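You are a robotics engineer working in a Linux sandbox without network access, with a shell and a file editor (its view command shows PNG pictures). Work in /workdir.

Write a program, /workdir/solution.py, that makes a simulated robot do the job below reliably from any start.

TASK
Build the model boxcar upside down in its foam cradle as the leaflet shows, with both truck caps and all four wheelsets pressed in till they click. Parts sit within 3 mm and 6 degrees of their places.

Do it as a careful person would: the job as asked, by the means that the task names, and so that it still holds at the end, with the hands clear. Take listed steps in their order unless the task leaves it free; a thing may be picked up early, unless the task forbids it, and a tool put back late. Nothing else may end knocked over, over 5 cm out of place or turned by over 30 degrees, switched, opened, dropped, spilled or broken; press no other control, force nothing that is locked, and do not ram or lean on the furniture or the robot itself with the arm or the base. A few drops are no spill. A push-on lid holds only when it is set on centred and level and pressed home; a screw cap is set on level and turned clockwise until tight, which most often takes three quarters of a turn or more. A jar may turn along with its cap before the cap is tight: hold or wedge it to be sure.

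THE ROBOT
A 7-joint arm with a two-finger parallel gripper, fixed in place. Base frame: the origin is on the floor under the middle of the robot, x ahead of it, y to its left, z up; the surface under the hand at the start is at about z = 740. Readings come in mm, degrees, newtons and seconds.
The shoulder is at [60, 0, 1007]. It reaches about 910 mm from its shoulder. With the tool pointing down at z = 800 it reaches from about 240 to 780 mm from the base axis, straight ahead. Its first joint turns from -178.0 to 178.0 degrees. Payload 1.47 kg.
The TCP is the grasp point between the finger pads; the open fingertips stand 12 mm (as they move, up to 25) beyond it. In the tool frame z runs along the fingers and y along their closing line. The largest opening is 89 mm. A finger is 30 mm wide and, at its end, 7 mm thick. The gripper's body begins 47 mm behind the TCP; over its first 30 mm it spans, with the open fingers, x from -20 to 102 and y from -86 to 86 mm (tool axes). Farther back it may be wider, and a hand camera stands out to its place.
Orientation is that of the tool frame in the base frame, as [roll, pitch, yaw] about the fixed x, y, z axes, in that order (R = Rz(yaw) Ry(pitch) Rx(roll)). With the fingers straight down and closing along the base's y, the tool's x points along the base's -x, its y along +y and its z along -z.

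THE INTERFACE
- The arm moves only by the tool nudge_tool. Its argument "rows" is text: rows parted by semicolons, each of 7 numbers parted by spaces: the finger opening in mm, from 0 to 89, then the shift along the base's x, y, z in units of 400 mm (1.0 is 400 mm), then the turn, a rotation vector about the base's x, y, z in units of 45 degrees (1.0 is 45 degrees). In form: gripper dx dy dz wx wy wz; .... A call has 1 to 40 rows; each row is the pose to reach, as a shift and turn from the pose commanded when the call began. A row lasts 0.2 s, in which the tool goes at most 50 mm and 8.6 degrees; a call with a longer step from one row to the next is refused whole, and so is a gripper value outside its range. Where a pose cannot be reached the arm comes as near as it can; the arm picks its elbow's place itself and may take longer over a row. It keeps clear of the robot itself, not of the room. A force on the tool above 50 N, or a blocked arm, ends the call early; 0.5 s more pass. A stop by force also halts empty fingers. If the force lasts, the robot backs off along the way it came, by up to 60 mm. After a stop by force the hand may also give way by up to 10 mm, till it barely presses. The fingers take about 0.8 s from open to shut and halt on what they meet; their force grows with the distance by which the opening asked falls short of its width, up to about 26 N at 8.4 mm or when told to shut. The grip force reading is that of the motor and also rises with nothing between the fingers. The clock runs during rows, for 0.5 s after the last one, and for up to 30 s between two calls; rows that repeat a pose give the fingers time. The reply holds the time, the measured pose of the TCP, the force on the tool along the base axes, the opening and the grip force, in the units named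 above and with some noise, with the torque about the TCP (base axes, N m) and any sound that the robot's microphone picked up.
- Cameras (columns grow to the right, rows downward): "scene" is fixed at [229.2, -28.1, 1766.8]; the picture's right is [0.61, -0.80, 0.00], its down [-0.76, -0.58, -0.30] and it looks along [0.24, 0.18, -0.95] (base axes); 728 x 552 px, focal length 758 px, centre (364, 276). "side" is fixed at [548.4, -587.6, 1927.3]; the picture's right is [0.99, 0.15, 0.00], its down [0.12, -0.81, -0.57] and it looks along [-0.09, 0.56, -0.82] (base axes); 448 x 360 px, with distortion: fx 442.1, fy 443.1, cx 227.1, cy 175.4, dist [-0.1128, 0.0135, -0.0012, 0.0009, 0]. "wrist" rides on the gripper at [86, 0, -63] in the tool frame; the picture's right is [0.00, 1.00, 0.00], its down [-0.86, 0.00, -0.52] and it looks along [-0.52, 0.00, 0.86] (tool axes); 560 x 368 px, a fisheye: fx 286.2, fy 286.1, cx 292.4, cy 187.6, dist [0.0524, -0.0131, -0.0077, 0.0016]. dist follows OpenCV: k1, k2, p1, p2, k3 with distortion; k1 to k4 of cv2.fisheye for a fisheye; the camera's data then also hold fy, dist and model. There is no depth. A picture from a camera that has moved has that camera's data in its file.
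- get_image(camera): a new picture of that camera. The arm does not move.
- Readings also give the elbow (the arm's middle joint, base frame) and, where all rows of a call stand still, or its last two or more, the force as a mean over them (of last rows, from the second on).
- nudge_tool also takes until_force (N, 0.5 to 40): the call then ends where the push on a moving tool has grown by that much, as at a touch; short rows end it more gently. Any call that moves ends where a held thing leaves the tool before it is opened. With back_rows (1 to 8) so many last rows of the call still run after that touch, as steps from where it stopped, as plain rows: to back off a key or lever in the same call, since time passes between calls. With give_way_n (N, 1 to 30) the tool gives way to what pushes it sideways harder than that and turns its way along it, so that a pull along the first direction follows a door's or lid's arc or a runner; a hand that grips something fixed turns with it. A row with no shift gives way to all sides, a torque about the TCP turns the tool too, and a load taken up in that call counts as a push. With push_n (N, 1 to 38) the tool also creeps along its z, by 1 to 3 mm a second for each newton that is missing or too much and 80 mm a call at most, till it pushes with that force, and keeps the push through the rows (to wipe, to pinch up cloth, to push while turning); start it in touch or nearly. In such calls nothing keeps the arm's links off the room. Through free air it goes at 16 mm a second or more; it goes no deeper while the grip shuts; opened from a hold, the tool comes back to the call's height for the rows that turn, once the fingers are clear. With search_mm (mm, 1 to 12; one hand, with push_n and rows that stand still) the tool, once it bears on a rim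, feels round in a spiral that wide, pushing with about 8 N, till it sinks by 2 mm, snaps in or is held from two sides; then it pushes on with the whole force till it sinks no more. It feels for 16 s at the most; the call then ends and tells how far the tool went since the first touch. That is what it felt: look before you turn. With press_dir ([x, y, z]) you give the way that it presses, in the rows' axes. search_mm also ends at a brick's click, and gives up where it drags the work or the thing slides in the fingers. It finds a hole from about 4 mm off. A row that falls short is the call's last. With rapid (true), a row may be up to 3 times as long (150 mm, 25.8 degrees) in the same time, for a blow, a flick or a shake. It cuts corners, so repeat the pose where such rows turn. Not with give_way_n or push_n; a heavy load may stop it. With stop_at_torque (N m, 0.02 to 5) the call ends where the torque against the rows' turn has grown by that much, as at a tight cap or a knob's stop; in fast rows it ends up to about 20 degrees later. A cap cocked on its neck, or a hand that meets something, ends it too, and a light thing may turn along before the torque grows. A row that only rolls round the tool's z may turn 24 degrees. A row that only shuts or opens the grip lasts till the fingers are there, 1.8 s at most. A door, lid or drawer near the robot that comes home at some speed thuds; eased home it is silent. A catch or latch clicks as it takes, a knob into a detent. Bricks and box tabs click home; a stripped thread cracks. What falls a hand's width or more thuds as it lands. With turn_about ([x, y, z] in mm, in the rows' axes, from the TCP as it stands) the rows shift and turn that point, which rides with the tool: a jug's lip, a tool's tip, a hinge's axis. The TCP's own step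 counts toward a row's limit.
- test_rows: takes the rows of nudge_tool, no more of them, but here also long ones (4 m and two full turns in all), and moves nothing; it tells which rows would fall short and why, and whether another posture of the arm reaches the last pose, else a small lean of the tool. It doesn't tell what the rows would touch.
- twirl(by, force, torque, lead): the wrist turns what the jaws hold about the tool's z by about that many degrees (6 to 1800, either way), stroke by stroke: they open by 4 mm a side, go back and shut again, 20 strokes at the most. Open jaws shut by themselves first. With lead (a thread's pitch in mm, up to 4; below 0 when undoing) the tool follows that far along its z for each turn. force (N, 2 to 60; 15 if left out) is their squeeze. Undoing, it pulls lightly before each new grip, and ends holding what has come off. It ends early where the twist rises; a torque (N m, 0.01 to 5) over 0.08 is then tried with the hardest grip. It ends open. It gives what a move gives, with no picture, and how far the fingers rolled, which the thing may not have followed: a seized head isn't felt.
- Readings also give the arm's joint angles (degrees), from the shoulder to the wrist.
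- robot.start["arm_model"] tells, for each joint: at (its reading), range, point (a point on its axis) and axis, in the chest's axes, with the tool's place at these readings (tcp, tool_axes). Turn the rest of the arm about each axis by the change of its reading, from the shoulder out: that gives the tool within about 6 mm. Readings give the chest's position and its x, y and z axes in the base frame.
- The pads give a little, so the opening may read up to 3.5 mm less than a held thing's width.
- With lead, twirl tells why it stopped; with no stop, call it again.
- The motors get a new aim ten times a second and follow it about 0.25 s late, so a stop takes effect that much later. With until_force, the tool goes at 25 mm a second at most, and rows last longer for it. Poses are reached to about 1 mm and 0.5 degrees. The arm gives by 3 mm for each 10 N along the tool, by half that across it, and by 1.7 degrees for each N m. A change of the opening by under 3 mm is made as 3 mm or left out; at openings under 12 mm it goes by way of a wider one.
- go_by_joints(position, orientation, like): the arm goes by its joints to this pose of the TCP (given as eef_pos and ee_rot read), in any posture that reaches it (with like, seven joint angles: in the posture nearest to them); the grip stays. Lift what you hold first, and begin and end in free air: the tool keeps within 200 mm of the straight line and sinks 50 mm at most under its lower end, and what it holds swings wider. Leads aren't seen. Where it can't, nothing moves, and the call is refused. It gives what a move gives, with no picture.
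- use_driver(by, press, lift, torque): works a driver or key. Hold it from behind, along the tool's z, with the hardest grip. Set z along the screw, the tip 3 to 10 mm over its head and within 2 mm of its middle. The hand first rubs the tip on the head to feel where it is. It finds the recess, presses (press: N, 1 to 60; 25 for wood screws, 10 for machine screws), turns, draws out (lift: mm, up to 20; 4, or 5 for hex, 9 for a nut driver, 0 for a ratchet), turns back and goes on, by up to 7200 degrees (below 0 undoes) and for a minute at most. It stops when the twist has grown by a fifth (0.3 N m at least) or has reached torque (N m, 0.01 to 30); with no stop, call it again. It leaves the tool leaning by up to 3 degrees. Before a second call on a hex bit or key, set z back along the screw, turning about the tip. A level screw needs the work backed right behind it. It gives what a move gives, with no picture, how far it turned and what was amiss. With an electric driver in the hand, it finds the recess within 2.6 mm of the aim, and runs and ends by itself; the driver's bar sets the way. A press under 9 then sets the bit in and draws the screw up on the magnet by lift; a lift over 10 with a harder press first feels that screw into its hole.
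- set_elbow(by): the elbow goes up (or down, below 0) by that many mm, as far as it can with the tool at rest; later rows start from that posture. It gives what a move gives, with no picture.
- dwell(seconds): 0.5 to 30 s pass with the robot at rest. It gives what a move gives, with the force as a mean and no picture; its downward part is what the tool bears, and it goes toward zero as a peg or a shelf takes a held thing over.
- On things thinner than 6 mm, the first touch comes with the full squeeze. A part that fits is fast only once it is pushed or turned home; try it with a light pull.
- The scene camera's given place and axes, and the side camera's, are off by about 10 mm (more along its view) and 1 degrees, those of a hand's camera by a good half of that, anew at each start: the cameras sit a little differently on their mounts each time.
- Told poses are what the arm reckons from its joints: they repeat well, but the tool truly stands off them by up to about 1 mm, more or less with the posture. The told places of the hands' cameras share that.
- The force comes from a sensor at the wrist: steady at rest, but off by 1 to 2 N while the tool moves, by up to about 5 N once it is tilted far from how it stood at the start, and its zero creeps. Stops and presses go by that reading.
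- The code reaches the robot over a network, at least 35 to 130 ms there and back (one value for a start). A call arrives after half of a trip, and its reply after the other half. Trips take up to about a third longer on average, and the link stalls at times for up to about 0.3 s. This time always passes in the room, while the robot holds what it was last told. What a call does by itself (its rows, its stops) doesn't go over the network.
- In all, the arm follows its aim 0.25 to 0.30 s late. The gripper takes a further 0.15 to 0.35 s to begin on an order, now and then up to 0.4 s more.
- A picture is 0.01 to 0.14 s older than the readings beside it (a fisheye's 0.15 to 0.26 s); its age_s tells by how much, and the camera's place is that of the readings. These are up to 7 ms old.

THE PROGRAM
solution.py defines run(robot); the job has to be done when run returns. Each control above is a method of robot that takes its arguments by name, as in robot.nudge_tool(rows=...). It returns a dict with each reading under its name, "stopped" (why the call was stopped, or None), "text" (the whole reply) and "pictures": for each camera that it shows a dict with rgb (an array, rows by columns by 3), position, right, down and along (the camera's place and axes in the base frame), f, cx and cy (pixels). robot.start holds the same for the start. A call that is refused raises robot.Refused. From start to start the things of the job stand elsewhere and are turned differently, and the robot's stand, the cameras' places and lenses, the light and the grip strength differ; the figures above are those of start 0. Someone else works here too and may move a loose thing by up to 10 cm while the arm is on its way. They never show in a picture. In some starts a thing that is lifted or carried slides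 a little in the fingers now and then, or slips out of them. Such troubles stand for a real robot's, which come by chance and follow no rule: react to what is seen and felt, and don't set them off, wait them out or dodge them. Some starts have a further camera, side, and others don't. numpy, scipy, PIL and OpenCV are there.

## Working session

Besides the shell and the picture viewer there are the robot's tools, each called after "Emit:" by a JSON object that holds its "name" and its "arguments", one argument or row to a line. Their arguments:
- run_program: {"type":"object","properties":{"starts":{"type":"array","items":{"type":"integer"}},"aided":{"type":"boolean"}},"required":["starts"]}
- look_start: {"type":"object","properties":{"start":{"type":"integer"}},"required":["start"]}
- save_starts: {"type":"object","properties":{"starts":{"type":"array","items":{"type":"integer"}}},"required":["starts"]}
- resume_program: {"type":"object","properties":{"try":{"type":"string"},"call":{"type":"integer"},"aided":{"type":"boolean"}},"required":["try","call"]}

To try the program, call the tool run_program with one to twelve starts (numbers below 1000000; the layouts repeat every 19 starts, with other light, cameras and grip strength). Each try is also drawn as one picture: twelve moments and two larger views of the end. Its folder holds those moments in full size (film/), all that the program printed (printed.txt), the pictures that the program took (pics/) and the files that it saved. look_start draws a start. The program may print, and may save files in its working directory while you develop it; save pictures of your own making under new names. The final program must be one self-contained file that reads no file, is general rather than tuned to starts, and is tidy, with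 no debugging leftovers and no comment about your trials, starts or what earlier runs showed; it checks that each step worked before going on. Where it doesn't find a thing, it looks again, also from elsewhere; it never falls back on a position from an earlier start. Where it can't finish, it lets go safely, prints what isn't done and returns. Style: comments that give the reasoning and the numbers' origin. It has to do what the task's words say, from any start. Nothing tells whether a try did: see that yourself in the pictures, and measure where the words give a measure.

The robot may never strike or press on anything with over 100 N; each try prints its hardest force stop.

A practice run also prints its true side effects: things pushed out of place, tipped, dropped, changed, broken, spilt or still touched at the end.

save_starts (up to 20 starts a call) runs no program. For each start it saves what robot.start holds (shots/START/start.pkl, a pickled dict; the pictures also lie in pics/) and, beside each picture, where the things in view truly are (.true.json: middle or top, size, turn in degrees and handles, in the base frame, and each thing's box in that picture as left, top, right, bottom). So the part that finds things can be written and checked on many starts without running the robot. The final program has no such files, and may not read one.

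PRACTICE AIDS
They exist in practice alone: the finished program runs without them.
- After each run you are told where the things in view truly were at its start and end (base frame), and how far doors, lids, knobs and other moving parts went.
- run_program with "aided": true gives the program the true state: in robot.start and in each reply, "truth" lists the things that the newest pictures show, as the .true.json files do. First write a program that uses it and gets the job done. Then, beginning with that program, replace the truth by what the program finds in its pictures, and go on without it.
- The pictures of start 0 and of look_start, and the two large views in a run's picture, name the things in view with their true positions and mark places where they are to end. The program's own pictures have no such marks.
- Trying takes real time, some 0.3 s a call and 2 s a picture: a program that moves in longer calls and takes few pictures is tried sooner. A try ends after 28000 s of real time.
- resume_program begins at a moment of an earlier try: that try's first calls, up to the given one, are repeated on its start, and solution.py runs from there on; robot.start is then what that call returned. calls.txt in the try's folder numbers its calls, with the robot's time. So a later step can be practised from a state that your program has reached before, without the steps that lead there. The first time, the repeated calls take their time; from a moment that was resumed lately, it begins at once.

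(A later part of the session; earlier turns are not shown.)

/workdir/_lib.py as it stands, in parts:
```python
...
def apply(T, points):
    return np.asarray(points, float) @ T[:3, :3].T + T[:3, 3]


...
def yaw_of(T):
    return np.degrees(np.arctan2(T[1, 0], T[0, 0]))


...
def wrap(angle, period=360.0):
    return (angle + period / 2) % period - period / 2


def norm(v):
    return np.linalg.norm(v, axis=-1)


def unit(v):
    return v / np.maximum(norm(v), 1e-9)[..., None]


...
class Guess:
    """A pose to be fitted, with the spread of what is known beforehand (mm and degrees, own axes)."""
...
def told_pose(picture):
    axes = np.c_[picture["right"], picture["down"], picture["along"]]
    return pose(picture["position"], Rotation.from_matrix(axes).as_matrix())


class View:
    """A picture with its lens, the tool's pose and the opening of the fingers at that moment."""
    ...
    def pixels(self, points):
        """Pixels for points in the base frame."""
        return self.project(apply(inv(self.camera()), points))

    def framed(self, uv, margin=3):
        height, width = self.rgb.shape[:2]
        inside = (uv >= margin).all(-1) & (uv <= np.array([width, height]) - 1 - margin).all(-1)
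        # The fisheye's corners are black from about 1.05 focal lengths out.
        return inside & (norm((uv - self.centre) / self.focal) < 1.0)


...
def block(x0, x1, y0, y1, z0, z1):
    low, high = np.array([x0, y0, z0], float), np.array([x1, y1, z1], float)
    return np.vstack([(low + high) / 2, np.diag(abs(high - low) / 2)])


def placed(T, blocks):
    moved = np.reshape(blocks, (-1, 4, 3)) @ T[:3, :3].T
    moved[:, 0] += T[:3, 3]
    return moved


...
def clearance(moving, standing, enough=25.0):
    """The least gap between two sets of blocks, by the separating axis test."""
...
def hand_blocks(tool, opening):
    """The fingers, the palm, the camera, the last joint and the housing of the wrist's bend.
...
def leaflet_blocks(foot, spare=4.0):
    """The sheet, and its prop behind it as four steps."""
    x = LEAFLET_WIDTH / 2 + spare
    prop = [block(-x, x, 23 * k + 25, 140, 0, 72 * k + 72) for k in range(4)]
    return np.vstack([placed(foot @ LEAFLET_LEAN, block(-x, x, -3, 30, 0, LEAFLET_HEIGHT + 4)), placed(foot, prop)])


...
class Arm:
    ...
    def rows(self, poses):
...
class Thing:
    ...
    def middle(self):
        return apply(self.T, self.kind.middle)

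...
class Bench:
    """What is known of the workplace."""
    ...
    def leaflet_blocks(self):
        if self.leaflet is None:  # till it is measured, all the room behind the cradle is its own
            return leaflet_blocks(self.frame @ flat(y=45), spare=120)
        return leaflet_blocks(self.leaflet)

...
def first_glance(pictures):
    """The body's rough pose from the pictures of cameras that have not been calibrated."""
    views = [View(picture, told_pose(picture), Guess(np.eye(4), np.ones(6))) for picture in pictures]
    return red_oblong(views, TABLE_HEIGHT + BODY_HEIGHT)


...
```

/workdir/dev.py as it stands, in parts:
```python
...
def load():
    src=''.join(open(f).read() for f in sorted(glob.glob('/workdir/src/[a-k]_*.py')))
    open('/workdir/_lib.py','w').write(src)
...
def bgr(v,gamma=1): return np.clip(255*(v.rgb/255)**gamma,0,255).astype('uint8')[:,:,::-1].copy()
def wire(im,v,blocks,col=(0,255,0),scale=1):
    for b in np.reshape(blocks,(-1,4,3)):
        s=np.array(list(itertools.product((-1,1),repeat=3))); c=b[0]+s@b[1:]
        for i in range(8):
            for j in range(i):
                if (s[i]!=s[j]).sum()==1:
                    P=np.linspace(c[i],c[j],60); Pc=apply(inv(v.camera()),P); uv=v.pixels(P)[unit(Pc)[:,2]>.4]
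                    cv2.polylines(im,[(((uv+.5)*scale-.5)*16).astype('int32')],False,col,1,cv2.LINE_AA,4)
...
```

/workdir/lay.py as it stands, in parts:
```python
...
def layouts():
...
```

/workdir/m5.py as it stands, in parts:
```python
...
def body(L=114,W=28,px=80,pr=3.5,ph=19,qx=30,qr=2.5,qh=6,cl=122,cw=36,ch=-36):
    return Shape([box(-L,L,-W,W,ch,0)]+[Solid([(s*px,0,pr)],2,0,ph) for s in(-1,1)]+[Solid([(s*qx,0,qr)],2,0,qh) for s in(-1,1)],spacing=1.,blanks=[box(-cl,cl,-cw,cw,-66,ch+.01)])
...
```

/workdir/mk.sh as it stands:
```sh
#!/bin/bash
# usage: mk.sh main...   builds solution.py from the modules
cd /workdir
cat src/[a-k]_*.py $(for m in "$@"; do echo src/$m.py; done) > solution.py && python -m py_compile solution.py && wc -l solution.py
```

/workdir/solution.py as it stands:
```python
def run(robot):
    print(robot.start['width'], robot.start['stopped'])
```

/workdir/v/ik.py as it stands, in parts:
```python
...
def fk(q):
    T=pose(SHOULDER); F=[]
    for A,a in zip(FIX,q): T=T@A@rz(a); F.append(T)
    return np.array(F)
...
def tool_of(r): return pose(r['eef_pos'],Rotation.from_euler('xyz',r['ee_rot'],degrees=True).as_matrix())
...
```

```bash
cd /workdir; ./mk.sh y5 z_log; cat > v/a.py <<'E'
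import sys; sys.path.insert(0,'/workdir'); sys.path.insert(0,'/workdir/v')
from ik import *
ims=[]
def links(F):
    return np.vstack([placed(F[2],block(-55,55,-55,55,-200,-60)),placed(F[3],[block(-55,55,-55,55,-85,85),block(-125,-20,-190,0,-75,55)]),placed(F[4],block(-48,48,-48,100,-190,48)),placed(F[5],block(-120,48,-48,60,-48,48))])
for k in range(19):
    S=pickle.load(open(f'shots/{k}/start.pkl','rb')); print(k,np.round(S['eef_pos']),np.round(S['ee_rot']),np.round(S['joint angles']),list(S['pictures']))
for r in ('015_start64','015_start60','015_start58'):
    S=pickle.load(open(f'runs/{r}/log.pkl','rb'))['start']; print(r,np.round(S['eef_pos']),np.round(S['ee_rot']),np.round(S['joint angles']))
for k,c in ((0,'scene'),(0,'side'),(3,'scene'),(5,'scene')):
    S=pickle.load(open(f'shots/{k}/start.pkl','rb')); p=S['pictures'][c]; v=View(p,told_pose(p),Guess(np.eye(4),np.ones(6)))
    im=bgr(v); wire(im,v,links(fk(S['joint angles']))); ims.append(cv2.resize(im,(728,552)))
cv2.imwrite('v/a.png',np.vstack([np.hstack(ims[:2]),np.hstack(ims[2:])]))
E
python v/a.py
```

```text
1774 solution.py
0 [ 329.  389. 1078.] [180.   0. 180.] [  54.   -1.    2.  100.    0.   81. -125.] ['scene', 'wrist', 'side']
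1 [ 357.  352. 1112.] [-180.    0. -180.] [  49.   -3.    1.   96.    0.   86. -130.] ['scene', 'wrist', 'side']
2 [ 304.  338. 1040.] [-180.    0. -180.] [  54.  -12.    1.  118.    0.   74. -126.] ['scene', 'wrist', 'side']
3 [ 439.  -19. 1065.] [-180.    0.  180.] [  77.  -45.  -54.  118.  -36.   92. -149.] ['scene', 'wrist', 'side']
4 [ 454.   86. 1013.] [ 180.   -0. -180.] [  55.  -18.  -38.  124.  -12.   71. -158.] ['scene', 'wrist', 'side']
5 [ 391.   11. 1052.] [180.   0. 180.] [  72.  -50.  -46.  127.  -34.   92. -143.] ['scene', 'wrist', 'side']
6 [ 182.  439. 1071.] [-180.    0.  180.] [  74.   -5.    0.  105.    0.   80. -106.] ['scene', 'wrist', 'side']
7 [ 452.   99. 1050.] [-180.    0.  180.] [  55.  -18.  -35.  118.  -11.   77. -156.] ['scene', 'wrist', 'side']
8 [ 211.  299. 1116.] [-180.    0. -180.] [  62.  -27.    0.  118.    0.   89. -117.] ['scene', 'wrist', 'side']
9 [ 250.  411. 1032.] [180.   0. 180.] [  62.   -5.    3.  112.    0.   73. -115.] ['scene', 'wrist', 'side']
10 [ 349.  358. 1032.] [ 180.    0. -180.] [  50.   -4.    1.  110.    0.   73. -129.] ['scene', 'wrist', 'side']
11 [ 369.  131. 1049.] [ 180.    0. -180.] [  66.  -35.  -33.  129.  -18.   82. -139.] ['scene', 'wrist', 'side']
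12 [ 386.  -68. 1088.] [-180.    0.  180.] [-33. -29.  16. 123.   8.  85. 160.] ['scene', 'wrist', 'side']
13 [ 416.  300. 1015.] [ 180.    0. -180.] [  40.   -2.    0.  112.    0.   71. -140.] ['scene', 'wrist', 'side']
14 [ 375.  -88. 1081.] [-180.    0.  180.] [-104.  -65.   46.  121.   43.  108.  116.] ['scene', 'wrist', 'side']
15 [ 470.  -51. 1045.] [-180.    0.  180.] [  79.  -43.  -62.  115.  -38.   89. -154.] ['scene', 'wrist', 'side']
16 [ 451.  242. 1055.] [-180.    0.  180.] [  32.   -4.    0.  107.    0.   77. -148.] ['scene', 'wrist', 'side']
17 [ 315.  352. 1045.] [-180.    0. -180.] [  53.   -9.    1.  114.    0.   75. -126.] ['scene', 'wrist', 'side']
18 [  68.  386. 1053.] [-180.    0.  180.] [ 88. -18.   0. 121.   0.  77. -91.] ['scene', 'wrist', 'side']
015_start64 [ 154.  476. 1115.] [-180.    0. -180.] [  79.    2.    0.   90.    0.   88. -101.]
015_start60 [ 391.   19. 1109.] [ 180.    0. -180.] [  85.  -55.  -45.  116.  -37.  105. -136.]
015_start58 [ -56.  368. 1008.] [-180.    0. -180.] [106. -18.   1. 128.   0.  69. -73.]
```

View /workdir/v/a.png

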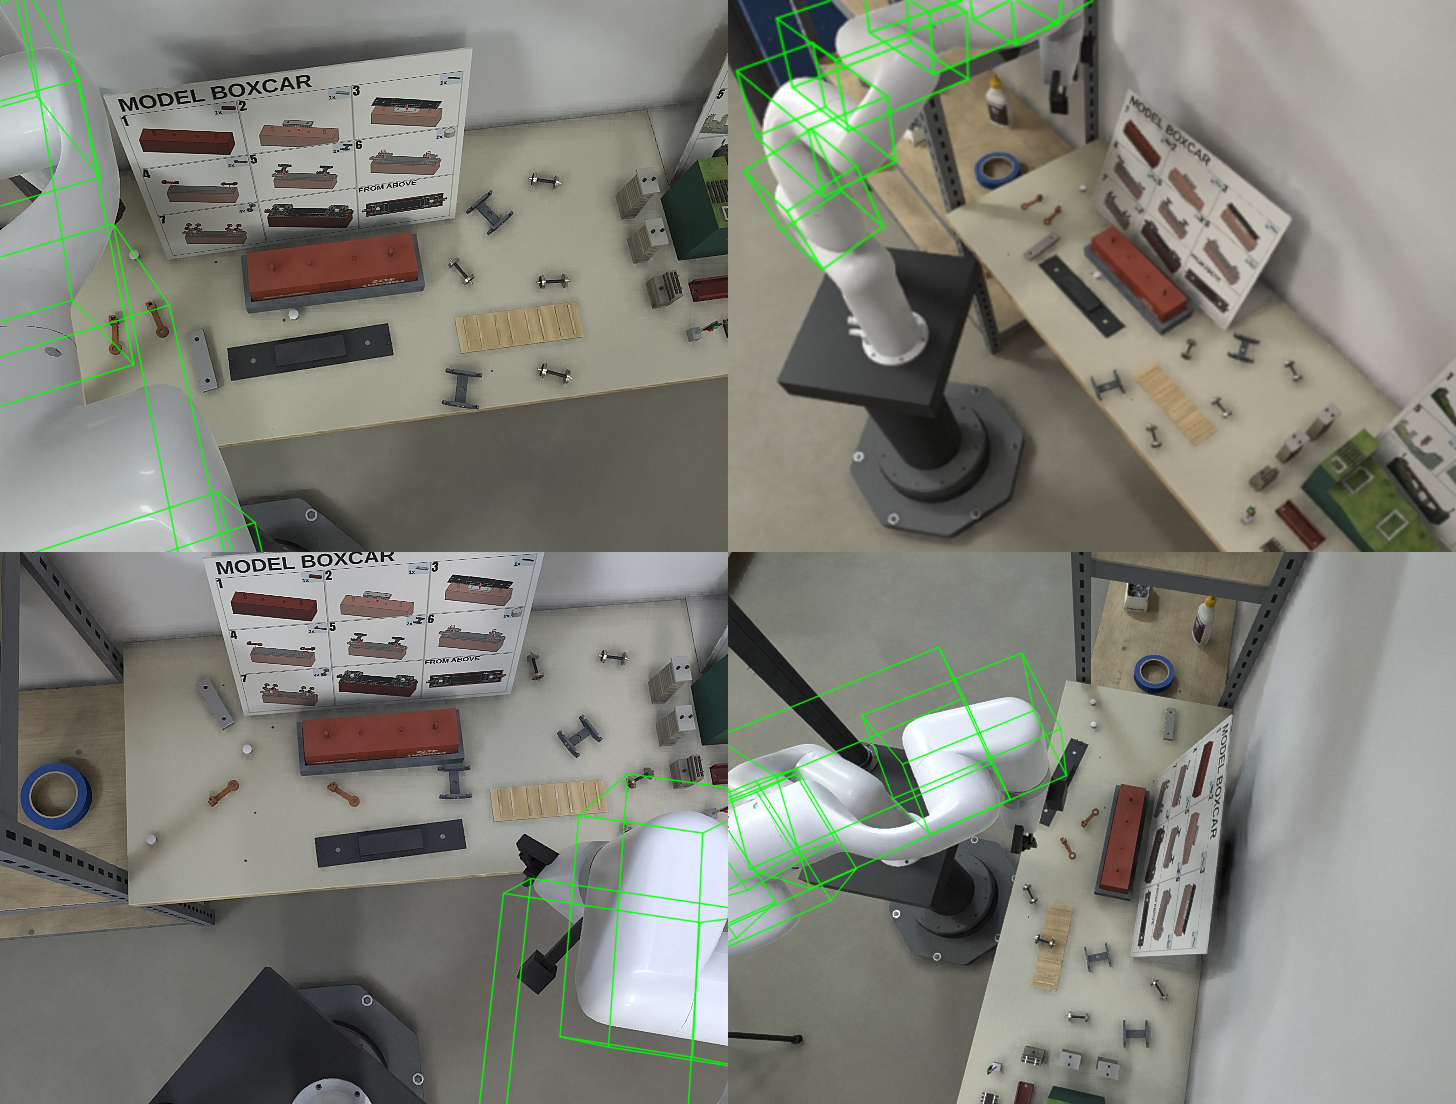

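Emit:
{"name": "save_starts", "arguments": {
  "starts": [100,101,102,103,104,105,106,107,108,109,110,111,112,113,114,115,116,117,118,119]
}}

```text
shots/100: start.pkl, pics/000_scene.true.json, pics/000_wrist.true.json, pics/000_side.true.json
shots/101: start.pkl, pics/000_scene.true.json, pics/000_wrist.true.json, pics/000_side.true.json
shots/102: start.pkl, pics/000_scene.true.json, pics/000_wrist.true.json, pics/000_side.true.json
shots/103: start.pkl, pics/000_scene.true.json, pics/000_wrist.true.json, pics/000_side.true.json
shots/104: start.pkl, pics/000_scene.true.json, pics/000_wrist.true.json, pics/000_side.true.json
shots/105: start.pkl, pics/000_scene.true.json, pics/000_wrist.true.json, pics/000_side.true.json
shots/106: start.pkl, pics/000_scene.true.json, pics/000_wrist.true.json, pics/000_side.true.json
shots/107: start.pkl, pics/000_scene.true.json, pics/000_wrist.true.json, pics/000_side.true.json
shots/108: start.pkl, pics/000_scene.true.json, pics/000_wrist.true.json, pics/000_side.true.json
shots/109: start.pkl, pics/000_scene.true.json, pics/000_wrist.true.json, pics/000_side.true.json
shots/110: start.pkl, pics/000_scene.true.json, pics/000_wrist.true.json, pics/000_side.true.json
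shots/111: start.pkl, pics/000_scene.true.json, pics/000_wrist.true.json, pics/000_side.true.json
shots/112: start.pkl, pics/000_scene.true.json, pics/000_wrist.true.json, pics/000_side.true.json
shots/113: start.pkl, pics/000_scene.true.json, pics/000_wrist.true.json, pics/000_side.true.json
shots/114: start.pkl, pics/000_scene.true.json, pics/000_wrist.true.json, pics/000_side.true.json
shots/115: start.pkl, pics/000_scene.true.json, pics/000_wrist.true.json, pics/000_side.true.json
shots/116: start.pkl, pics/000_scene.true.json, pics/000_wrist.true.json, pics/000_side.true.json
shots/117: start.pkl, pics/000_scene.true.json, pics/000_wrist.true.json, pics/000_side.true.json
shots/118: start.pkl, pics/000_scene.true.json, pics/000_wrist.true.json, pics/000_side.true.json
shots/119: start.pkl, pics/000_scene.true.json, pics/000_wrist.true.json, pics/000_side.true.json
```

Emit:
{"name": "save_starts", "arguments": {
  "starts": [120,121,122,123,124,125,126,127,128,129,130,131,132,133,134,135,136,137,138,139]
}}

```text
shots/120: start.pkl, pics/000_scene.true.json, pics/000_wrist.true.json, pics/000_side.true.json
shots/121: start.pkl, pics/000_scene.true.json, pics/000_wrist.true.json, pics/000_side.true.json
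shots/122: start.pkl, pics/000_scene.true.json, pics/000_wrist.true.json, pics/000_side.true.json
shots/123: start.pkl, pics/000_scene.true.json, pics/000_wrist.true.json, pics/000_side.true.json
shots/124: start.pkl, pics/000_scene.true.json, pics/000_wrist.true.json, pics/000_side.true.json
shots/125: start.pkl, pics/000_scene.true.json, pics/000_wrist.true.json, pics/000_side.true.json
shots/126: start.pkl, pics/000_scene.true.json, pics/000_wrist.true.json, pics/000_side.true.json
shots/127: start.pkl, pics/000_scene.true.json, pics/000_wrist.true.json, pics/000_side.true.json
shots/128: start.pkl, pics/000_scene.true.json, pics/000_wrist.true.json, pics/000_side.true.json
shots/129: start.pkl, pics/000_scene.true.json, pics/000_wrist.true.json, pics/000_side.true.json
shots/130: start.pkl, pics/000_scene.true.json, pics/000_wrist.true.json, pics/000_side.true.json
shots/131: start.pkl, pics/000_scene.true.json, pics/000_wrist.true.json, pics/000_side.true.json
shots/132: start.pkl, pics/000_scene.true.json, pics/000_wrist.true.json, pics/000_side.true.json
shots/133: start.pkl, pics/000_scene.true.json, pics/000_wrist.true.json, pics/000_side.true.json
shots/134: start.pkl, pics/000_scene.true.json, pics/000_wrist.true.json, pics/000_side.true.json
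shots/135: start.pkl, pics/000_scene.true.json, pics/000_wrist.true.json, pics/000_side.true.json
shots/136: start.pkl, pics/000_scene.true.json, pics/000_wrist.true.json, pics/000_side.true.json
shots/137: start.pkl, pics/000_scene.true.json, pics/000_wrist.true.json, pics/000_side.true.json
shots/138: start.pkl, pics/000_scene.true.json, pics/000_wrist.true.json, pics/000_side.true.json
shots/139: start.pkl, pics/000_scene.true.json, pics/000_wrist.true.json, pics/000_side.true.json
```

Emit:
{"name": "save_starts", "arguments": {
  "starts": [140,141,142,143,144,145,146,147,148,149,150,151,152,153,154,155,156,157,158,159]
}}

```text
shots/140: start.pkl, pics/000_scene.true.json, pics/000_wrist.true.json, pics/000_side.true.json
shots/141: start.pkl, pics/000_scene.true.json, pics/000_wrist.true.json, pics/000_side.true.json
shots/142: start.pkl, pics/000_scene.true.json, pics/000_wrist.true.json, pics/000_side.true.json
shots/143: start.pkl, pics/000_scene.true.json, pics/000_wrist.true.json, pics/000_side.true.json
shots/144: start.pkl, pics/000_scene.true.json, pics/000_wrist.true.json, pics/000_side.true.json
shots/145: start.pkl, pics/000_scene.true.json, pics/000_wrist.true.json, pics/000_side.true.json
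shots/146: start.pkl, pics/000_scene.true.json, pics/000_wrist.true.json, pics/000_side.true.json
shots/147: start.pkl, pics/000_scene.true.json, pics/000_wrist.true.json, pics/000_side.true.json
shots/148: start.pkl, pics/000_scene.true.json, pics/000_wrist.true.json, pics/000_side.true.json
shots/149: start.pkl, pics/000_scene.true.json, pics/000_wrist.true.json, pics/000_side.true.json
shots/150: start.pkl, pics/000_scene.true.json, pics/000_wrist.true.json, pics/000_side.true.json
shots/151: start.pkl, pics/000_scene.true.json, pics/000_wrist.true.json, pics/000_side.true.json
shots/152: start.pkl, pics/000_scene.true.json, pics/000_wrist.true.json, pics/000_side.true.json
shots/153: start.pkl, pics/000_scene.true.json, pics/000_wrist.true.json, pics/000_side.true.json
shots/154: start.pkl, pics/000_scene.true.json, pics/000_wrist.true.json, pics/000_side.true.json
shots/155: start.pkl, pics/000_scene.true.json, pics/000_wrist.true.json, pics/000_side.true.json
shots/156: start.pkl, pics/000_scene.true.json, pics/000_wrist.true.json, pics/000_side.true.json
shots/157: start.pkl, pics/000_scene.true.json, pics/000_wrist.true.json, pics/000_side.true.json
shots/158: start.pkl, pics/000_scene.true.json, pics/000_wrist.true.json, pics/000_side.true.json
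shots/159: start.pkl, pics/000_scene.true.json, pics/000_wrist.true.json, pics/000_side.true.json
```

```bash
cd /workdir; cat lay.py t_grasp.py; ls shots/0 shots/0/pics; python -c "
import json;d=json.load(open('shots/0/pics/000_scene.true.json'));print(str(d)[:900])"
```

```text
from dev import *
import json,time,os
def layouts():
    out={}
    for f in sorted(glob.glob('shots/*/start.pkl'),key=lambda f:int(f.split('/')[1])):
        s=int(f.split('/')[1])
        J=[json.load(open(x)) for x in glob.glob(f[:-9]+'pics/*.true.json')]
        T={}
        for j in J:
            for t in (j['things'] if isinstance(j,dict) else j): T[(t['name'],tuple(t['centre']))]=t
        T=list(T.values())
        body=[t for t in T if t['name']=='boxcar body']
        if not body: continue
        body=body[0]
        b=Bench(flat(*body['centre'][:2],804,body['yaw'])); b.things=true_things(T)
        lf=[t for t in T if 'leaflet' in t['name']]
        if lf: c=apply(inv(b.frame),lf[0]['centre']); b.leaflet=b.frame@flat(c[0],c[1]-68,0,wrap(lf[0]['yaw']-yaw_of(b.frame),180)); b.lf=lf[0]
        out[s]=b
    return out
if __name__=='__main__':
  for s,b in layouts().items():
    for t in b.things:
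        if ranked_grasps(t,b): continue
        obs=b.blocks(without=[t]); best=[]
        for g in grasps_of(t.kind):
            best.append((room_for(g.tool(t.T),g.grip.opening,obs),g))
        r,g=max(best,key=lambda x:x[0]); tool=g.tool(t.T)
        H=hand_blocks(tool,g.grip.opening)
        C=np.array([[clearance(H[i:i+1],obs[j:j+1])-(6 if i>7 else 0) for j in range(len(obs))] for i in range(len(H))])
        i,j=np.unravel_index(C.argmin(),C.shape)
        L=inv(b.frame)@b.leaflet if b.leaflet is not None else np.eye(4)
        print(s,t.kind.name,apply(inv(b.frame),t.middle())[:2].round(),round(wrap(yaw_of(t.T)-yaw_of(b.frame))),'r',round(norm((t.middle()-SHOULDER)[:2])),'room %.1f'%r,'w',g.grip.width,'turn',g.turn,'tilt',g.tilt,'hand',i,'obst',j,'leaf',L[:2,3].round(),round(yaw_of(L),1))
from lay import *
def why(t,b):
    obs=b.blocks(without=[t]); best=[]
    for g in grasps_of(t.kind):
        best.append((room_for(g.tool(t.T),g.span+6,obs),g))
    r,g=max(best,key=lambda x:x[0]); tool=g.tool(t.T)
    H=hand_blocks(tool,g.span+6)
    C=np.array([[clearance(H[i:i+1],obs[j:j+1]) for j in range(len(obs))] for i in range(len(H))])
    i,j=np.unravel_index(C.argmin(),C.shape)
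    return 'NONE %s %s yaw %d r %d room %.1f hand %d obst %d'%(t.kind.name,apply(inv(b.frame),t.middle())[:2].round(),wrap(yaw_of(t.T)-yaw_of(b.frame)),norm((t.middle()-SHOULDER)[:2]),r,i,j)
rng=np.random.default_rng(0)
for s,b in layouts().items():
    if s==3: b.leaflet=b.frame@flat(3,66)
    out=[];t0=time.time()
    for kind in (WEIGHT,UNDERFRAME,COUPLER,TRUCK,CAP,WHEELSET):
        while any(t.kind is kind for t in b.things):
            R=[(ranked_grasps(t,b),t) for t in b.things if t.kind is kind]
            G,t=min(R,key=lambda x:x[0][0][0] if x[0] else 1e9)
            if not G: out.append(why(t,b))
            elif G[0][0]>15:
                g=G[0][1]; out.append('%s w%d o%d t%d s%d c%d'%(t.kind.name[:7],g.grip.width,G[0][2],lean_of(g.in_part@pose(turn=spin('x',180))),g.skew,G[0][0]))
            b.things.remove(t)
        for T in {WEIGHT:[flat()],UNDERFRAME:[flat()],TRUCK:[flat(80,0,6),flat(-80,0,6)],COUPLER:[flat(80,0,2.5),flat(-80,0,2.5,180)]}.get(kind,[]): b.things.append(Thing(kind,b.body@T))
    print(s,round(time.time()-t0,1),out)
shots/0:
pics
start.pkl

shots/0/pics:
000_scene.json
000_scene.png
000_scene.true.json
000_side.json
000_side.png
000_side.true.json
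000_wrist.json
000_wrist.png
000_wrist.true.json
{'time_s': 0.0, 'things': [{'name': 'steel weight', 'centre': [290.0, 265.0, 744.0], 'size': [86.0, 22.0, 9.0], 'yaw': 55.0, 'tilt': 0, 'foot_top_z': [740.0, 749.0], 'box': [187, 328, 219, 393]}, {'name': 'underframe', 'centre': [389.0, 155.0, 746.0], 'size': [226.0, 46.0, 13.0], 'yaw': -44.0, 'tilt': 0, 'foot_top_z': [740.0, 753.0], 'box': [227, 323, 394, 381]}, {'name': 'knuckle coupler', 'centre': [296.0, 353.0, 745.0], 'size': [54.0, 17.0, 11.0], 'yaw': 63.0, 'tilt': 0, 'foot_top_z': [740.0, 751.0], 'box': [145, 301, 169, 338]}, {'name': 'truck frame', 'centre': [711.0, 74.0, 748.0], 'size': [50.0, 48.0, 16.0], 'yaw': -12.0, 'tilt': 0, 'foot_top_z': [740.0, 756.0], 'box': [466, 190, 514, 235]}, {'name': 'knuckle coupler', 'centre': [243.0, 385.0, 745.0], 'size': [54.0, 17.0, 11.0], 'yaw': 44.0, 'tilt': 0, 'foot_top_z': [740.0, 751.0], 'box': [109, 315, 122, 355]}, {'name': 'truck fra
```

```bash
cd /workdir; cat > v/a.py <<'E'
import sys; sys.path.insert(0,'/workdir'); sys.path.insert(0,'/workdir/v')
from ik import *
from lay import layouts
B=layouts(); rows=[]
for s,b in B.items():
    S=pickle.load(open(f'shots/{s}/start.pkl','rb')); T=tool_of(S); q=S['joint angles']
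    sh=apply(inv(b.frame),SHOULDER); tc=apply(inv(b.frame),T[:3,3])
    g=clearance(hand_blocks(T,89),placed(b.frame,FURNITURE[1:2]),200); gl=clearance(hand_blocks(T,89),b.leaflet_blocks(),200); gw=clearance(hand_blocks(T,89),placed(b.frame,FURNITURE[0:1]),200)
    w=[apply(inv(b.frame),t.middle())[:2].round() for t in b.things if t.kind is UNDERFRAME]
    rows.append((s%19,s,sh.round(),round(yaw_of(b.frame)),tc.round(),round(g),round(gl),round(gw),w,'side' in S['pictures']))
for r in sorted(rows,key=lambda r:r[:2])[:13]: print(*r)
print()
for r in rows:
    if min(r[5:8])<30: print(*r)
A=np.array([np.r_[r[2],r[3],r[4]] for r in rows]); print(len(A),A.min(0),A.max(0), np.mean([r[-1] for r in rows]))
E
python v/a.py
```

```text
0 0 [-168. -448.  267.] -45 [-252.   17.  338.] 66 88 110 [array([ -45., -105.])] True
0 114 [-168. -448.  267.] -45 [  70. -216.  363.] 200 200 200 [array([ -45., -105.])] True
0 133 [-168. -448.  267.] -45 [-223.  -90.  296.] 96 144 200 [array([ -45., -105.])] True
0 152 [-168. -448.  267.] -45 [  48. -106.  282.] 200 163 200 [array([ -45., -105.])] True
1 1 [  33. -498.  267.] -45 [ -6. -39. 372.] 200 129 167 [array([  -7., -132.])] True
1 115 [  33. -498.  267.] -45 [-190. -165.  330.] 128 200 200 [array([  -7., -132.])] True
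1 153 [  33. -498.  267.] -45 [ 156. -125.  355.] 200 192 200 [array([  -7., -132.])] True
2 2 [-118. -448.  267.] -45 [-185.  -36.  300.] 134 123 164 [array([-169.,  -91.])] True
2 116 [-118. -448.  267.] -45 [-205.    2.  290.] 114 91 126 [array([-169.,  -91.])] True
2 154 [-118. -448.  267.] -45 [-327. -136.  294.] -8 176 200 [array([-169.,  -91.])] True
3 3 [-117. -547.  267.] -45 [ 164. -293.  325.] 200 200 200 [array([   2., -155.])] True
3 117 [-117. -547.  267.] -45 [-288. -223.  291.] 48 200 200 [array([   2., -155.])] True
3 136 [-117. -547.  267.] -45 [  42. -254.  333.] 200 200 200 [array([   2., -155.])] True

6 6 [ -67. -448.  267.] -45 [-292.  -51.  331.] 27 153 179 [array([ -75., -137.])] True
6 101 [ -67. -448.  267.] -45 [-302.  -75.  268.] 17 162 200 [array([ -75., -137.])] True
16 111 [-218. -498.  267.] -45 [-335. -156.  277.] -13 177 200 [array([   6., -128.])] True
8 122 [-118. -448.  267.] -45 [-308.  -28.  330.] 11 123 156 [array([ -23., -166.])] True
13 127 [  33. -498.  267.] -45 [-332. -141.  301.] -13 182 200 [array([   6., -130.])] True
2 154 [-118. -448.  267.] -45 [-327. -136.  294.] -8 176 200 [array([-169.,  -91.])] True
65 [-218. -648.  267.  -90. -335. -299.  268.] [  90. -380.  267.  -45.  164.   43.  376.] 1.0
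```

```bash
cd /workdir; cat > v/a.py <<'E'
import sys; sys.path.insert(0,'/workdir'); sys.path.insert(0,'/workdir/v')
from ik import *
from lay import layouts
B=layouts(); ref={}
for s,b in B.items(): ref.setdefault(s%19,b)
print({k:(apply(inv(b.frame),SHOULDER)[:2].round().astype(int).tolist(),round(yaw_of(b.frame))) for k,b in sorted(ref.items())})
pickle.dump({k:(b.body,b.leaflet) for k,b in ref.items()},open('v/ref.pkl','wb'))
for s in sorted(map(int,os.listdir('shots'))):
    S=pickle.load(open(f'shots/{s}/start.pkl','rb')); b=ref[s%19]; T=tool_of(S)
    G,sc=first_glance(S['pictures'].values()); G2,sc2=first_glance([S['pictures'][k] for k in ('scene','wrist')])
    e=lambda G:(round(norm((G-b.body)[:2,3])),round(wrap(yaw_of(G)-yaw_of(b.body),180)))
    g=clearance(hand_blocks(T,89),placed(b.frame,FURNITURE[1:2]),200)
    if s not in B or e(G)[0]>25 or e(G2)[0]>35 or g<0: print(s,s in B,e(G),round(sc,2),e(G2),round(sc2,2),apply(inv(b.frame),T[:3,3]).round(),round(g))
E
python v/a.py
```

```text
{0: ([-168, -448], -45), 1: ([33, -498], -45), 2: ([-118, -448], -45), 3: ([-117, -547], -45), 4: ([-168, -497], -45), 5: ([90, -480], -90), 6: ([-67, -448], -45), 7: ([-217, -448], -45), 8: ([-118, -448], -45), 9: ([-68, -498], -45), 10: ([-117, -648], -45), 11: ([-218, -547], -45), 12: ([-210, -380], -90), 13: ([33, -498], -45), 14: ([-218, -498], -45), 15: ([90, -480], -90), 16: ([-218, -498], -45), 17: ([-168, -448], -45), 18: ([-67, -548], -45)}
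14 False (10, 0) 1.76 (10, -5) 1.31 [  67. -337.  341.] 200
18 False (16, 0) 1.06 (14, 0) 1.29 [-334. -269.  313.] 6
109 False (3, 0) 1.71 (3, 0) 1.16 [-412.  -33.  376.] -93
110 False (26, 0) 1.54 (26, 0) 1.17 [-319. -289.  280.] 30
111 True (17, 5) 1.72 (17, 5) 1.27 [-335. -156.  277.] -13
113 False (5, 0) 1.52 (1, 0) 1.07 [-369. -304.  294.] 17
118 False (2, -5) 1.53 (2, 0) 1.13 [-332.  -65.  361.] -14
127 True (1, 0) 1.75 (3, 0) 1.25 [-332. -141.  301.] -13
129 True (33, 0) 1.58 (33, 0) 1.15 [ 138. -114.  325.] 200
134 False (11, -5) 1.8 (11, -5) 1.25 [-334. -210.  324.] 2
135 False (20, -5) 1.7 (20, 0) 1.35 [-332. -219.  345.] 4
137 False (15, 0) 1.76 (15, 0) 1.32 [-333. -168.  299.] -3
142 True (28, -5) 1.23 (24, -10) 0.74 [-204. -124.  311.] 114
143 False (18, 0) 1.69 (21, 0) 1.3 [-297. -191.  336.] 39
148 False (8, 0) 1.77 (8, 0) 1.32 [-285. -169.  358.] 38
150 False (26, 0) 1.34 (21, 5) 0.87 [-473.  -26.  376.] -154
154 True (7, 5) 1.6 (39, 5) 1.1 [-327. -136.  294.] -8
156 False (26, 5) 1.73 (30, 5) 1.25 [-338. -246.  286.] 0
157 False (7, 0) 1.66 (4, 0) 1.18 [-229. -381.  364.] 121
```

```bash
cd /workdir; cat > v/a.py <<'E'
import sys; sys.path.insert(0,'/workdir'); sys.path.insert(0,'/workdir/v')
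from ik import *
C=[]
for s in sorted(map(int,os.listdir('shots'))):
    S=pickle.load(open(f'shots/{s}/start.pkl','rb')); F=fk(S['joint angles'])
    for c in ('scene','side'):
        p=S['pictures'][c]; v=View(p,told_pose(p),Guess(np.eye(4),np.ones(6)))
        P=apply(F[4],[(0,0,-260),(0,0,120),(0,0,0)]); uv=v.pixels(P)
        if v.framed(uv,25).all():
            d=unit(told_pose(p)[:3,3]-P[2]); C.append((abs(d@F[4][:3,0]),abs(d@F[4][:3,1]),v.focal[0]/norm(told_pose(p)[:3,3]-P[2]),s,c,v,F,uv))
ims=[]
for a,b,sc,s,c,v,F,uv in sorted(C,key=lambda x:-x[0])[:4]+sorted(C,key=lambda x:-x[1])[:2]:
    k=1.1/sc; im=cv2.resize(bgr(v),None,fx=k,fy=k,interpolation=cv2.INTER_CUBIC)
    wire(im,v,placed(F[4],block(-45,45,-100,45,-200,45)),(0,255,0),k); wire(im,v,placed(F[5],block(-120,48,-48,60,-48,90)),(0,0,255),k)
    for ax,col in ((1,(255,0,0)),):
        cv2.arrowedLine(im,*[tuple((x*k).astype(int).tolist()) for x in v.pixels(np.array([F[4][:3,3],F[4][:3,3]+100*F[4][:3,ax]]))],col,2)
    m=(uv[:2].mean(0)*k); ims.append(cv2.getRectSubPix(im,(500,440),tuple(m.tolist()))); print(s,c,round(a,2),round(b,2),F[5][:3,2]@F[4][:3,1])
cv2.imwrite('v/a.png',np.vstack([np.hstack(ims[:3]),np.hstack(ims[3:])]))
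E
python v/a.py
```

```text
152 scene 0.99 0.16 1.0
107 scene 0.97 0.1 0.9999999999999999
100 scene 0.95 0.07 0.9999999999999999
141 scene 0.94 0.2 0.9999999999999999
129 side 0.4 0.91 0.9999999999999997
125 side 0.41 0.86 1.0
```

View /workdir/v/a.png

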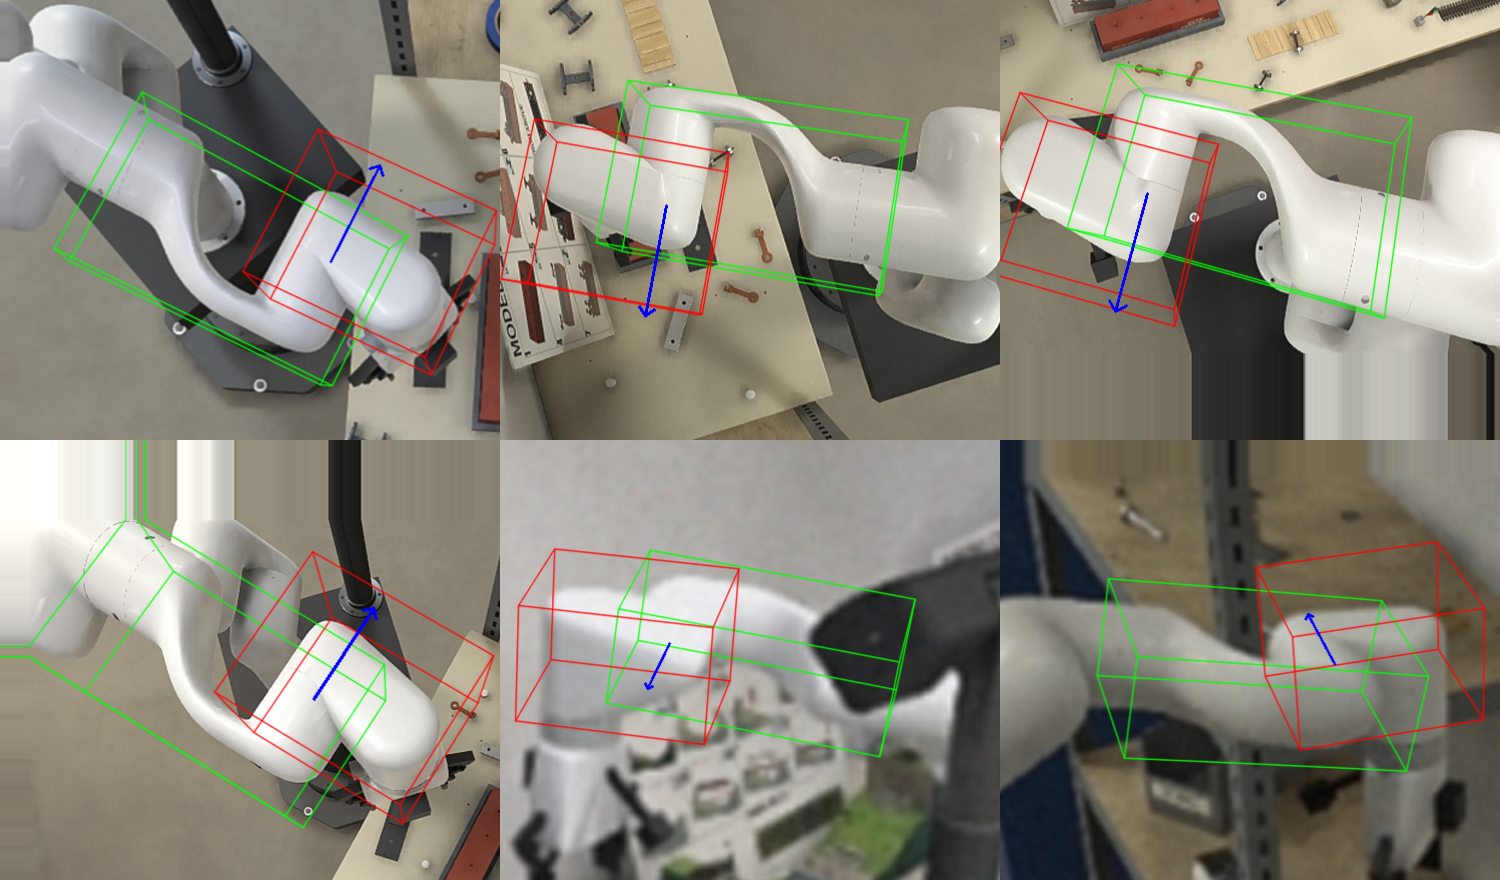

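```bash
cd /workdir; cat > v/a.py <<'E'
import sys; sys.path.insert(0,'/workdir'); sys.path.insert(0,'/workdir/v')
from ik import *
ref=pickle.load(open('v/ref.pkl','rb')); R=[]
SS={int(s):pickle.load(open(f'shots/{s}/start.pkl','rb')) for s in os.listdir('shots')}
for f in glob.glob('runs/0*/log.pkl'):
    s=int(f.split('start')[1].split('/')[0])
    if s not in SS and not f.startswith(('runs/009','runs/01'+'0','runs/011','runs/013','runs/014','runs/016')): SS[s]=pickle.load(open(f,'rb'))['start']
for s,S in SS.items():
    b=Bench(ref[s%19][0]); T=tool_of(S); d=T[:3,3]-SHOULDER; p=apply(b.frame,(-427,-192,0))-SHOULDER
    az=lambda d:np.degrees(np.arctan2(d[1],d[0]))
    R.append((az(d)-az(p),s,s%19,az(d),norm(d[:2]),norm(p[:2]),az(b.body[:3,3]-SHOULDER),*apply(inv(b.frame),T[:3,3])))
R=np.array(sorted(R,reverse=True)); print(len(R)); print(R[:16].round().astype(int)); print(R.min(0),R.max(0)); print(np.percentile(R[:,3]-R[:,6],[0,5,25,50,75,95,100]))
E
python v/a.py
```

```text
105
[[  12  157    5   73  334  592   11 -229 -381  364]
 [   6   58    1  107  386  552   49 -310 -319  268]
 [   6  113   18   96  388  506   38 -369 -304  294]
 [   4  110   15   65  452  592   11 -319 -289  280]
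 [   1   66    9   96  376  472   37 -359 -261  268]
 [  -2   18   18   89  386  506   38 -334 -269  313]
 [  -2   53   15   59  433  592   11 -281 -257  359]
 [  -5  134    1   97  466  552   49 -334 -210  324]
 [  -5  100    5   56  325  592   11 -180 -299  298]
 [  -6   64    7   79  485  331   19 -487  -45  375]
 [  -6  156    4   79  304  400   26 -338 -246  286]
 [  -7  135    2   88  313  401   30 -332 -219  345]
 [ -10  150   17   81  521  364   24 -473  -26  376]
 [ -11  148   15   50  487  592   11 -285 -169  358]
 [ -11  127   13   91  510  552   49 -332 -141  301]
 [ -12  109   14   68  503  371   21 -412  -33  376]]
[-113.41    0.      0.    -60.29  304.11  287.11  -28.93 -486.98 -380.6   267.8 ] [ 11.8  159.    18.   107.48 520.87 591.8   48.74 228.5   42.78 375.8 ]
[-48.23 -32.51  -6.56  16.67  33.02  57.61  62.06]
```

```bash
cd /workdir; cat > v/a.py <<'E'
import pickle,glob,re,collections
C=collections.Counter(); H=collections.Counter(); K=set()
for f in sorted(glob.glob('runs/01[25]*/log.pkl')):
    L=pickle.load(open(f,'rb'))
    for n,kw,r in L['log']:
        K|=set(r)
        if r.get('stopped'): C[(n,re.sub(r'[-\d.]+','#',r['stopped'])[:230])]+=1
        if r.get('heard'): H[re.sub(r'[-\d.]+','#',str(r['heard']))[:100]]+=1
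for k,v in C.most_common(): print(v,k)
print(H); print(K)
E
python v/a.py; grep -n -B3 -A12 "LOST" runs/015_start63/dev.txt | cut -c1-220 | tail -30
```

```text
250 ('nudge_tool', "stopped in row #: the force on the tool changed by as much as was asked; the commanded pose now lies on the row's line, as far along as the tool got")
18 ('nudge_tool', 'stopped in row #: the arm was blocked (hand on something outside); the commanded pose is now the measured one')
10 ('nudge_tool', 'stopped in row #: the held thing left the tool; the commanded pose is now the measured one')
7 ('nudge_tool', 'stopped in row #: it sank and bears again, or is held from two sides; the commanded pose is now the measured one')
3 ('nudge_tool', 'stopped in row #: the arm was blocked; the commanded pose is now the measured one')
Counter({'snap': 41})
{'stopped', 'eef_pos', 'chest axes', 'stopped in row 26', 'stopped in row 21', 'stopped in row 18', 'the wrist leant on something, up to 41 N', 'would fall short', 'taken', 'the wrist leant on something, up to 16 N', 'joint angles', 'stopped in row 12', 'heard', 'the wrist leant on something, up to 38 N', 'the wrist leant on something, up to 43 N', 'stopped in row 15', 'out of reach, approached as far as the arm can', 'the wrist leant on something, up to 40 N', 'stopped in row 2', "joints allow a turn about the tool's z of", 'ee_rot', 'the forearm leant on something, up to 44 N', 'the wrist leant on something, up to 14 N', 'the wrist leant on something, up to 64 N', 'stopped in row 6', 'stopped in row 9', 'width', 'the wrist leant on something, up to 54 N', 'stopped in row 1', 'gripper_force', 'stopped in row 22', 'stopped in row 5', 'stopped in row 13', 'elbow', 'mean force', 'the wrist leant on something, up to 58 N', 'stopped in row 25', 'stops so far',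 'the wrist leant on something, up to 61 N', 'stopped in row 24', 'stopped in row 19', 'stopped in row 8', 'chest position', 'stopped in row 14', 'the forearm leant on something, up to 13 N', 'contact_force', 'the wrist leant on something, up to 48 N', 'the wrist leant on something, up to 52 N', 'the wrist leant on something, up to 51 N', 'stopped in row 11', 'time_s', 'wrist_torque', 'pictures', 'stopped in row 20', 'the tool went since the first touch', 'stopped in row 4', 'stopped in row 7', 'stopped in row 3', 'the wrist leant on something, up to 45 N', 'stopped in row 17', 'the wrist leant on something, up to 33 N', 'every row is in reach', 'the wrist leant on something, up to 74 N', 'stopped in row 16', 'stopped in row 10', 'text', 'hardest press of base, trunk or arm so far', 'the wrist leant on something, up to 32 N'}
33-122 shut 16.8 17
34-128 measure slack [ 0.43 -0.07 -0.08 -0.06] body 0.94 truck [] hand [ 0.77  0.38 -0.13  0.04 -0.28  0.35] 0.93
35-128 off [-1.72 -0.29 22.94  0.07 -0.57  0.39]
36:130 LOST coupler [-79.1   -0.03 112.16]
```

```bash
cd /workdir; cat > v/a.py <<'E'
import pickle,glob,re,collections,sys
for f in sorted(glob.glob(sys.argv[1]+'*/log.pkl')):
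    L=pickle.load(open(f,'rb')); out=[]
    for i,(n,kw,r) in enumerate(L['log']):
        t=[k[:12]+k[-5:] for k in r if 'leant' in k or 'out of reach' in k]+[w for w in ('blocked','left the tool') if w in str(r.get('stopped'))]
        if t: out.append((i+1,*t))
    if out: print(f.split('/')[1],len(out),out[:4])
E
cp v/a.py v/knocks.py; python v/knocks.py runs/01; python - <<'E'
import pickle
L=pickle.load(open('/workdir/runs/015_start63/log.pkl','rb'))
for i in range(126,len(L['log'])):
    n,kw,r=L['log'][i]; print(i+1,n,r.get('width'),r.get('time_s'),r.get('stopped'),len(kw.get('rows','').split(';')))
E
```

```text
010_start15 3 [(62, 'out of reachm can'), (70, 'out of reachm can'), (107, 'out of reachm can')]
012_start38 4 [(24, 'out of reachm can'), (28, 'out of reachm can'), (32, 'out of reachm can'), (39, 'out of reachm can')]
012_start40 1 [(67, 'left the tool')]
012_start43 2 [(29, 'out of reachm can'), (33, 'out of reachm can')]
012_start53 1 [(179, 'left the tool')]
015_start58 6 [(143, 'left the tool'), (180, 'out of reachm can'), (204, 'out of reachm can'), (218, 'out of reachm can')]
015_start60 8 [(1, 'out of reachm can'), (43, 'left the tool'), (57, 'the forearm  44 N', 'blocked'), (59, 'the forearm  13 N', 'left the tool')]
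015_start61 1 [(123, 'left the tool')]
015_start63 8 [(1, 'out of reachm can'), (9, 'out of reachm can'), (47, 'out of reachm can'), (57, 'out of reachm can')]
015_start64 20 [(2, 'the wrist le 16 N', 'blocked'), (4, 'the wrist le 54 N', 'blocked'), (6, 'the wrist le 14 N', 'blocked'), (8, 'the wrist le 41 N', 'blocked')]
015_start65 1 [(1, 'out of reachm can')]
015_start66 3 [(138, 'left the tool'), (168, 'out of reachm can'), (178, 'out of reachm can')]
015_start67 1 [(32, 'out of reachm can')]
015_start68 3 [(402, 'out of reachm can'), (407, 'out of reachm can'), (416, 'out of reachm can')]
015_start69 6 [(1, 'out of reachm can'), (6, 'out of reachm can'), (25, 'out of reachm can'), (29, 'out of reachm can')]
127 nudge_tool 16.8 241.6 None 2
128 get_image None None None 1
129 nudge_tool 16.8 243.4 None 4
130 nudge_tool 0.0 244.8 stopped in row 2: the held thing left the tool; the commanded pose is now the measured one 2
131 test_rows None None None 2
132 nudge_tool 0.0 245.8 stopped in row 1: the held thing left the tool; the commanded pose is now the measured one 3
```

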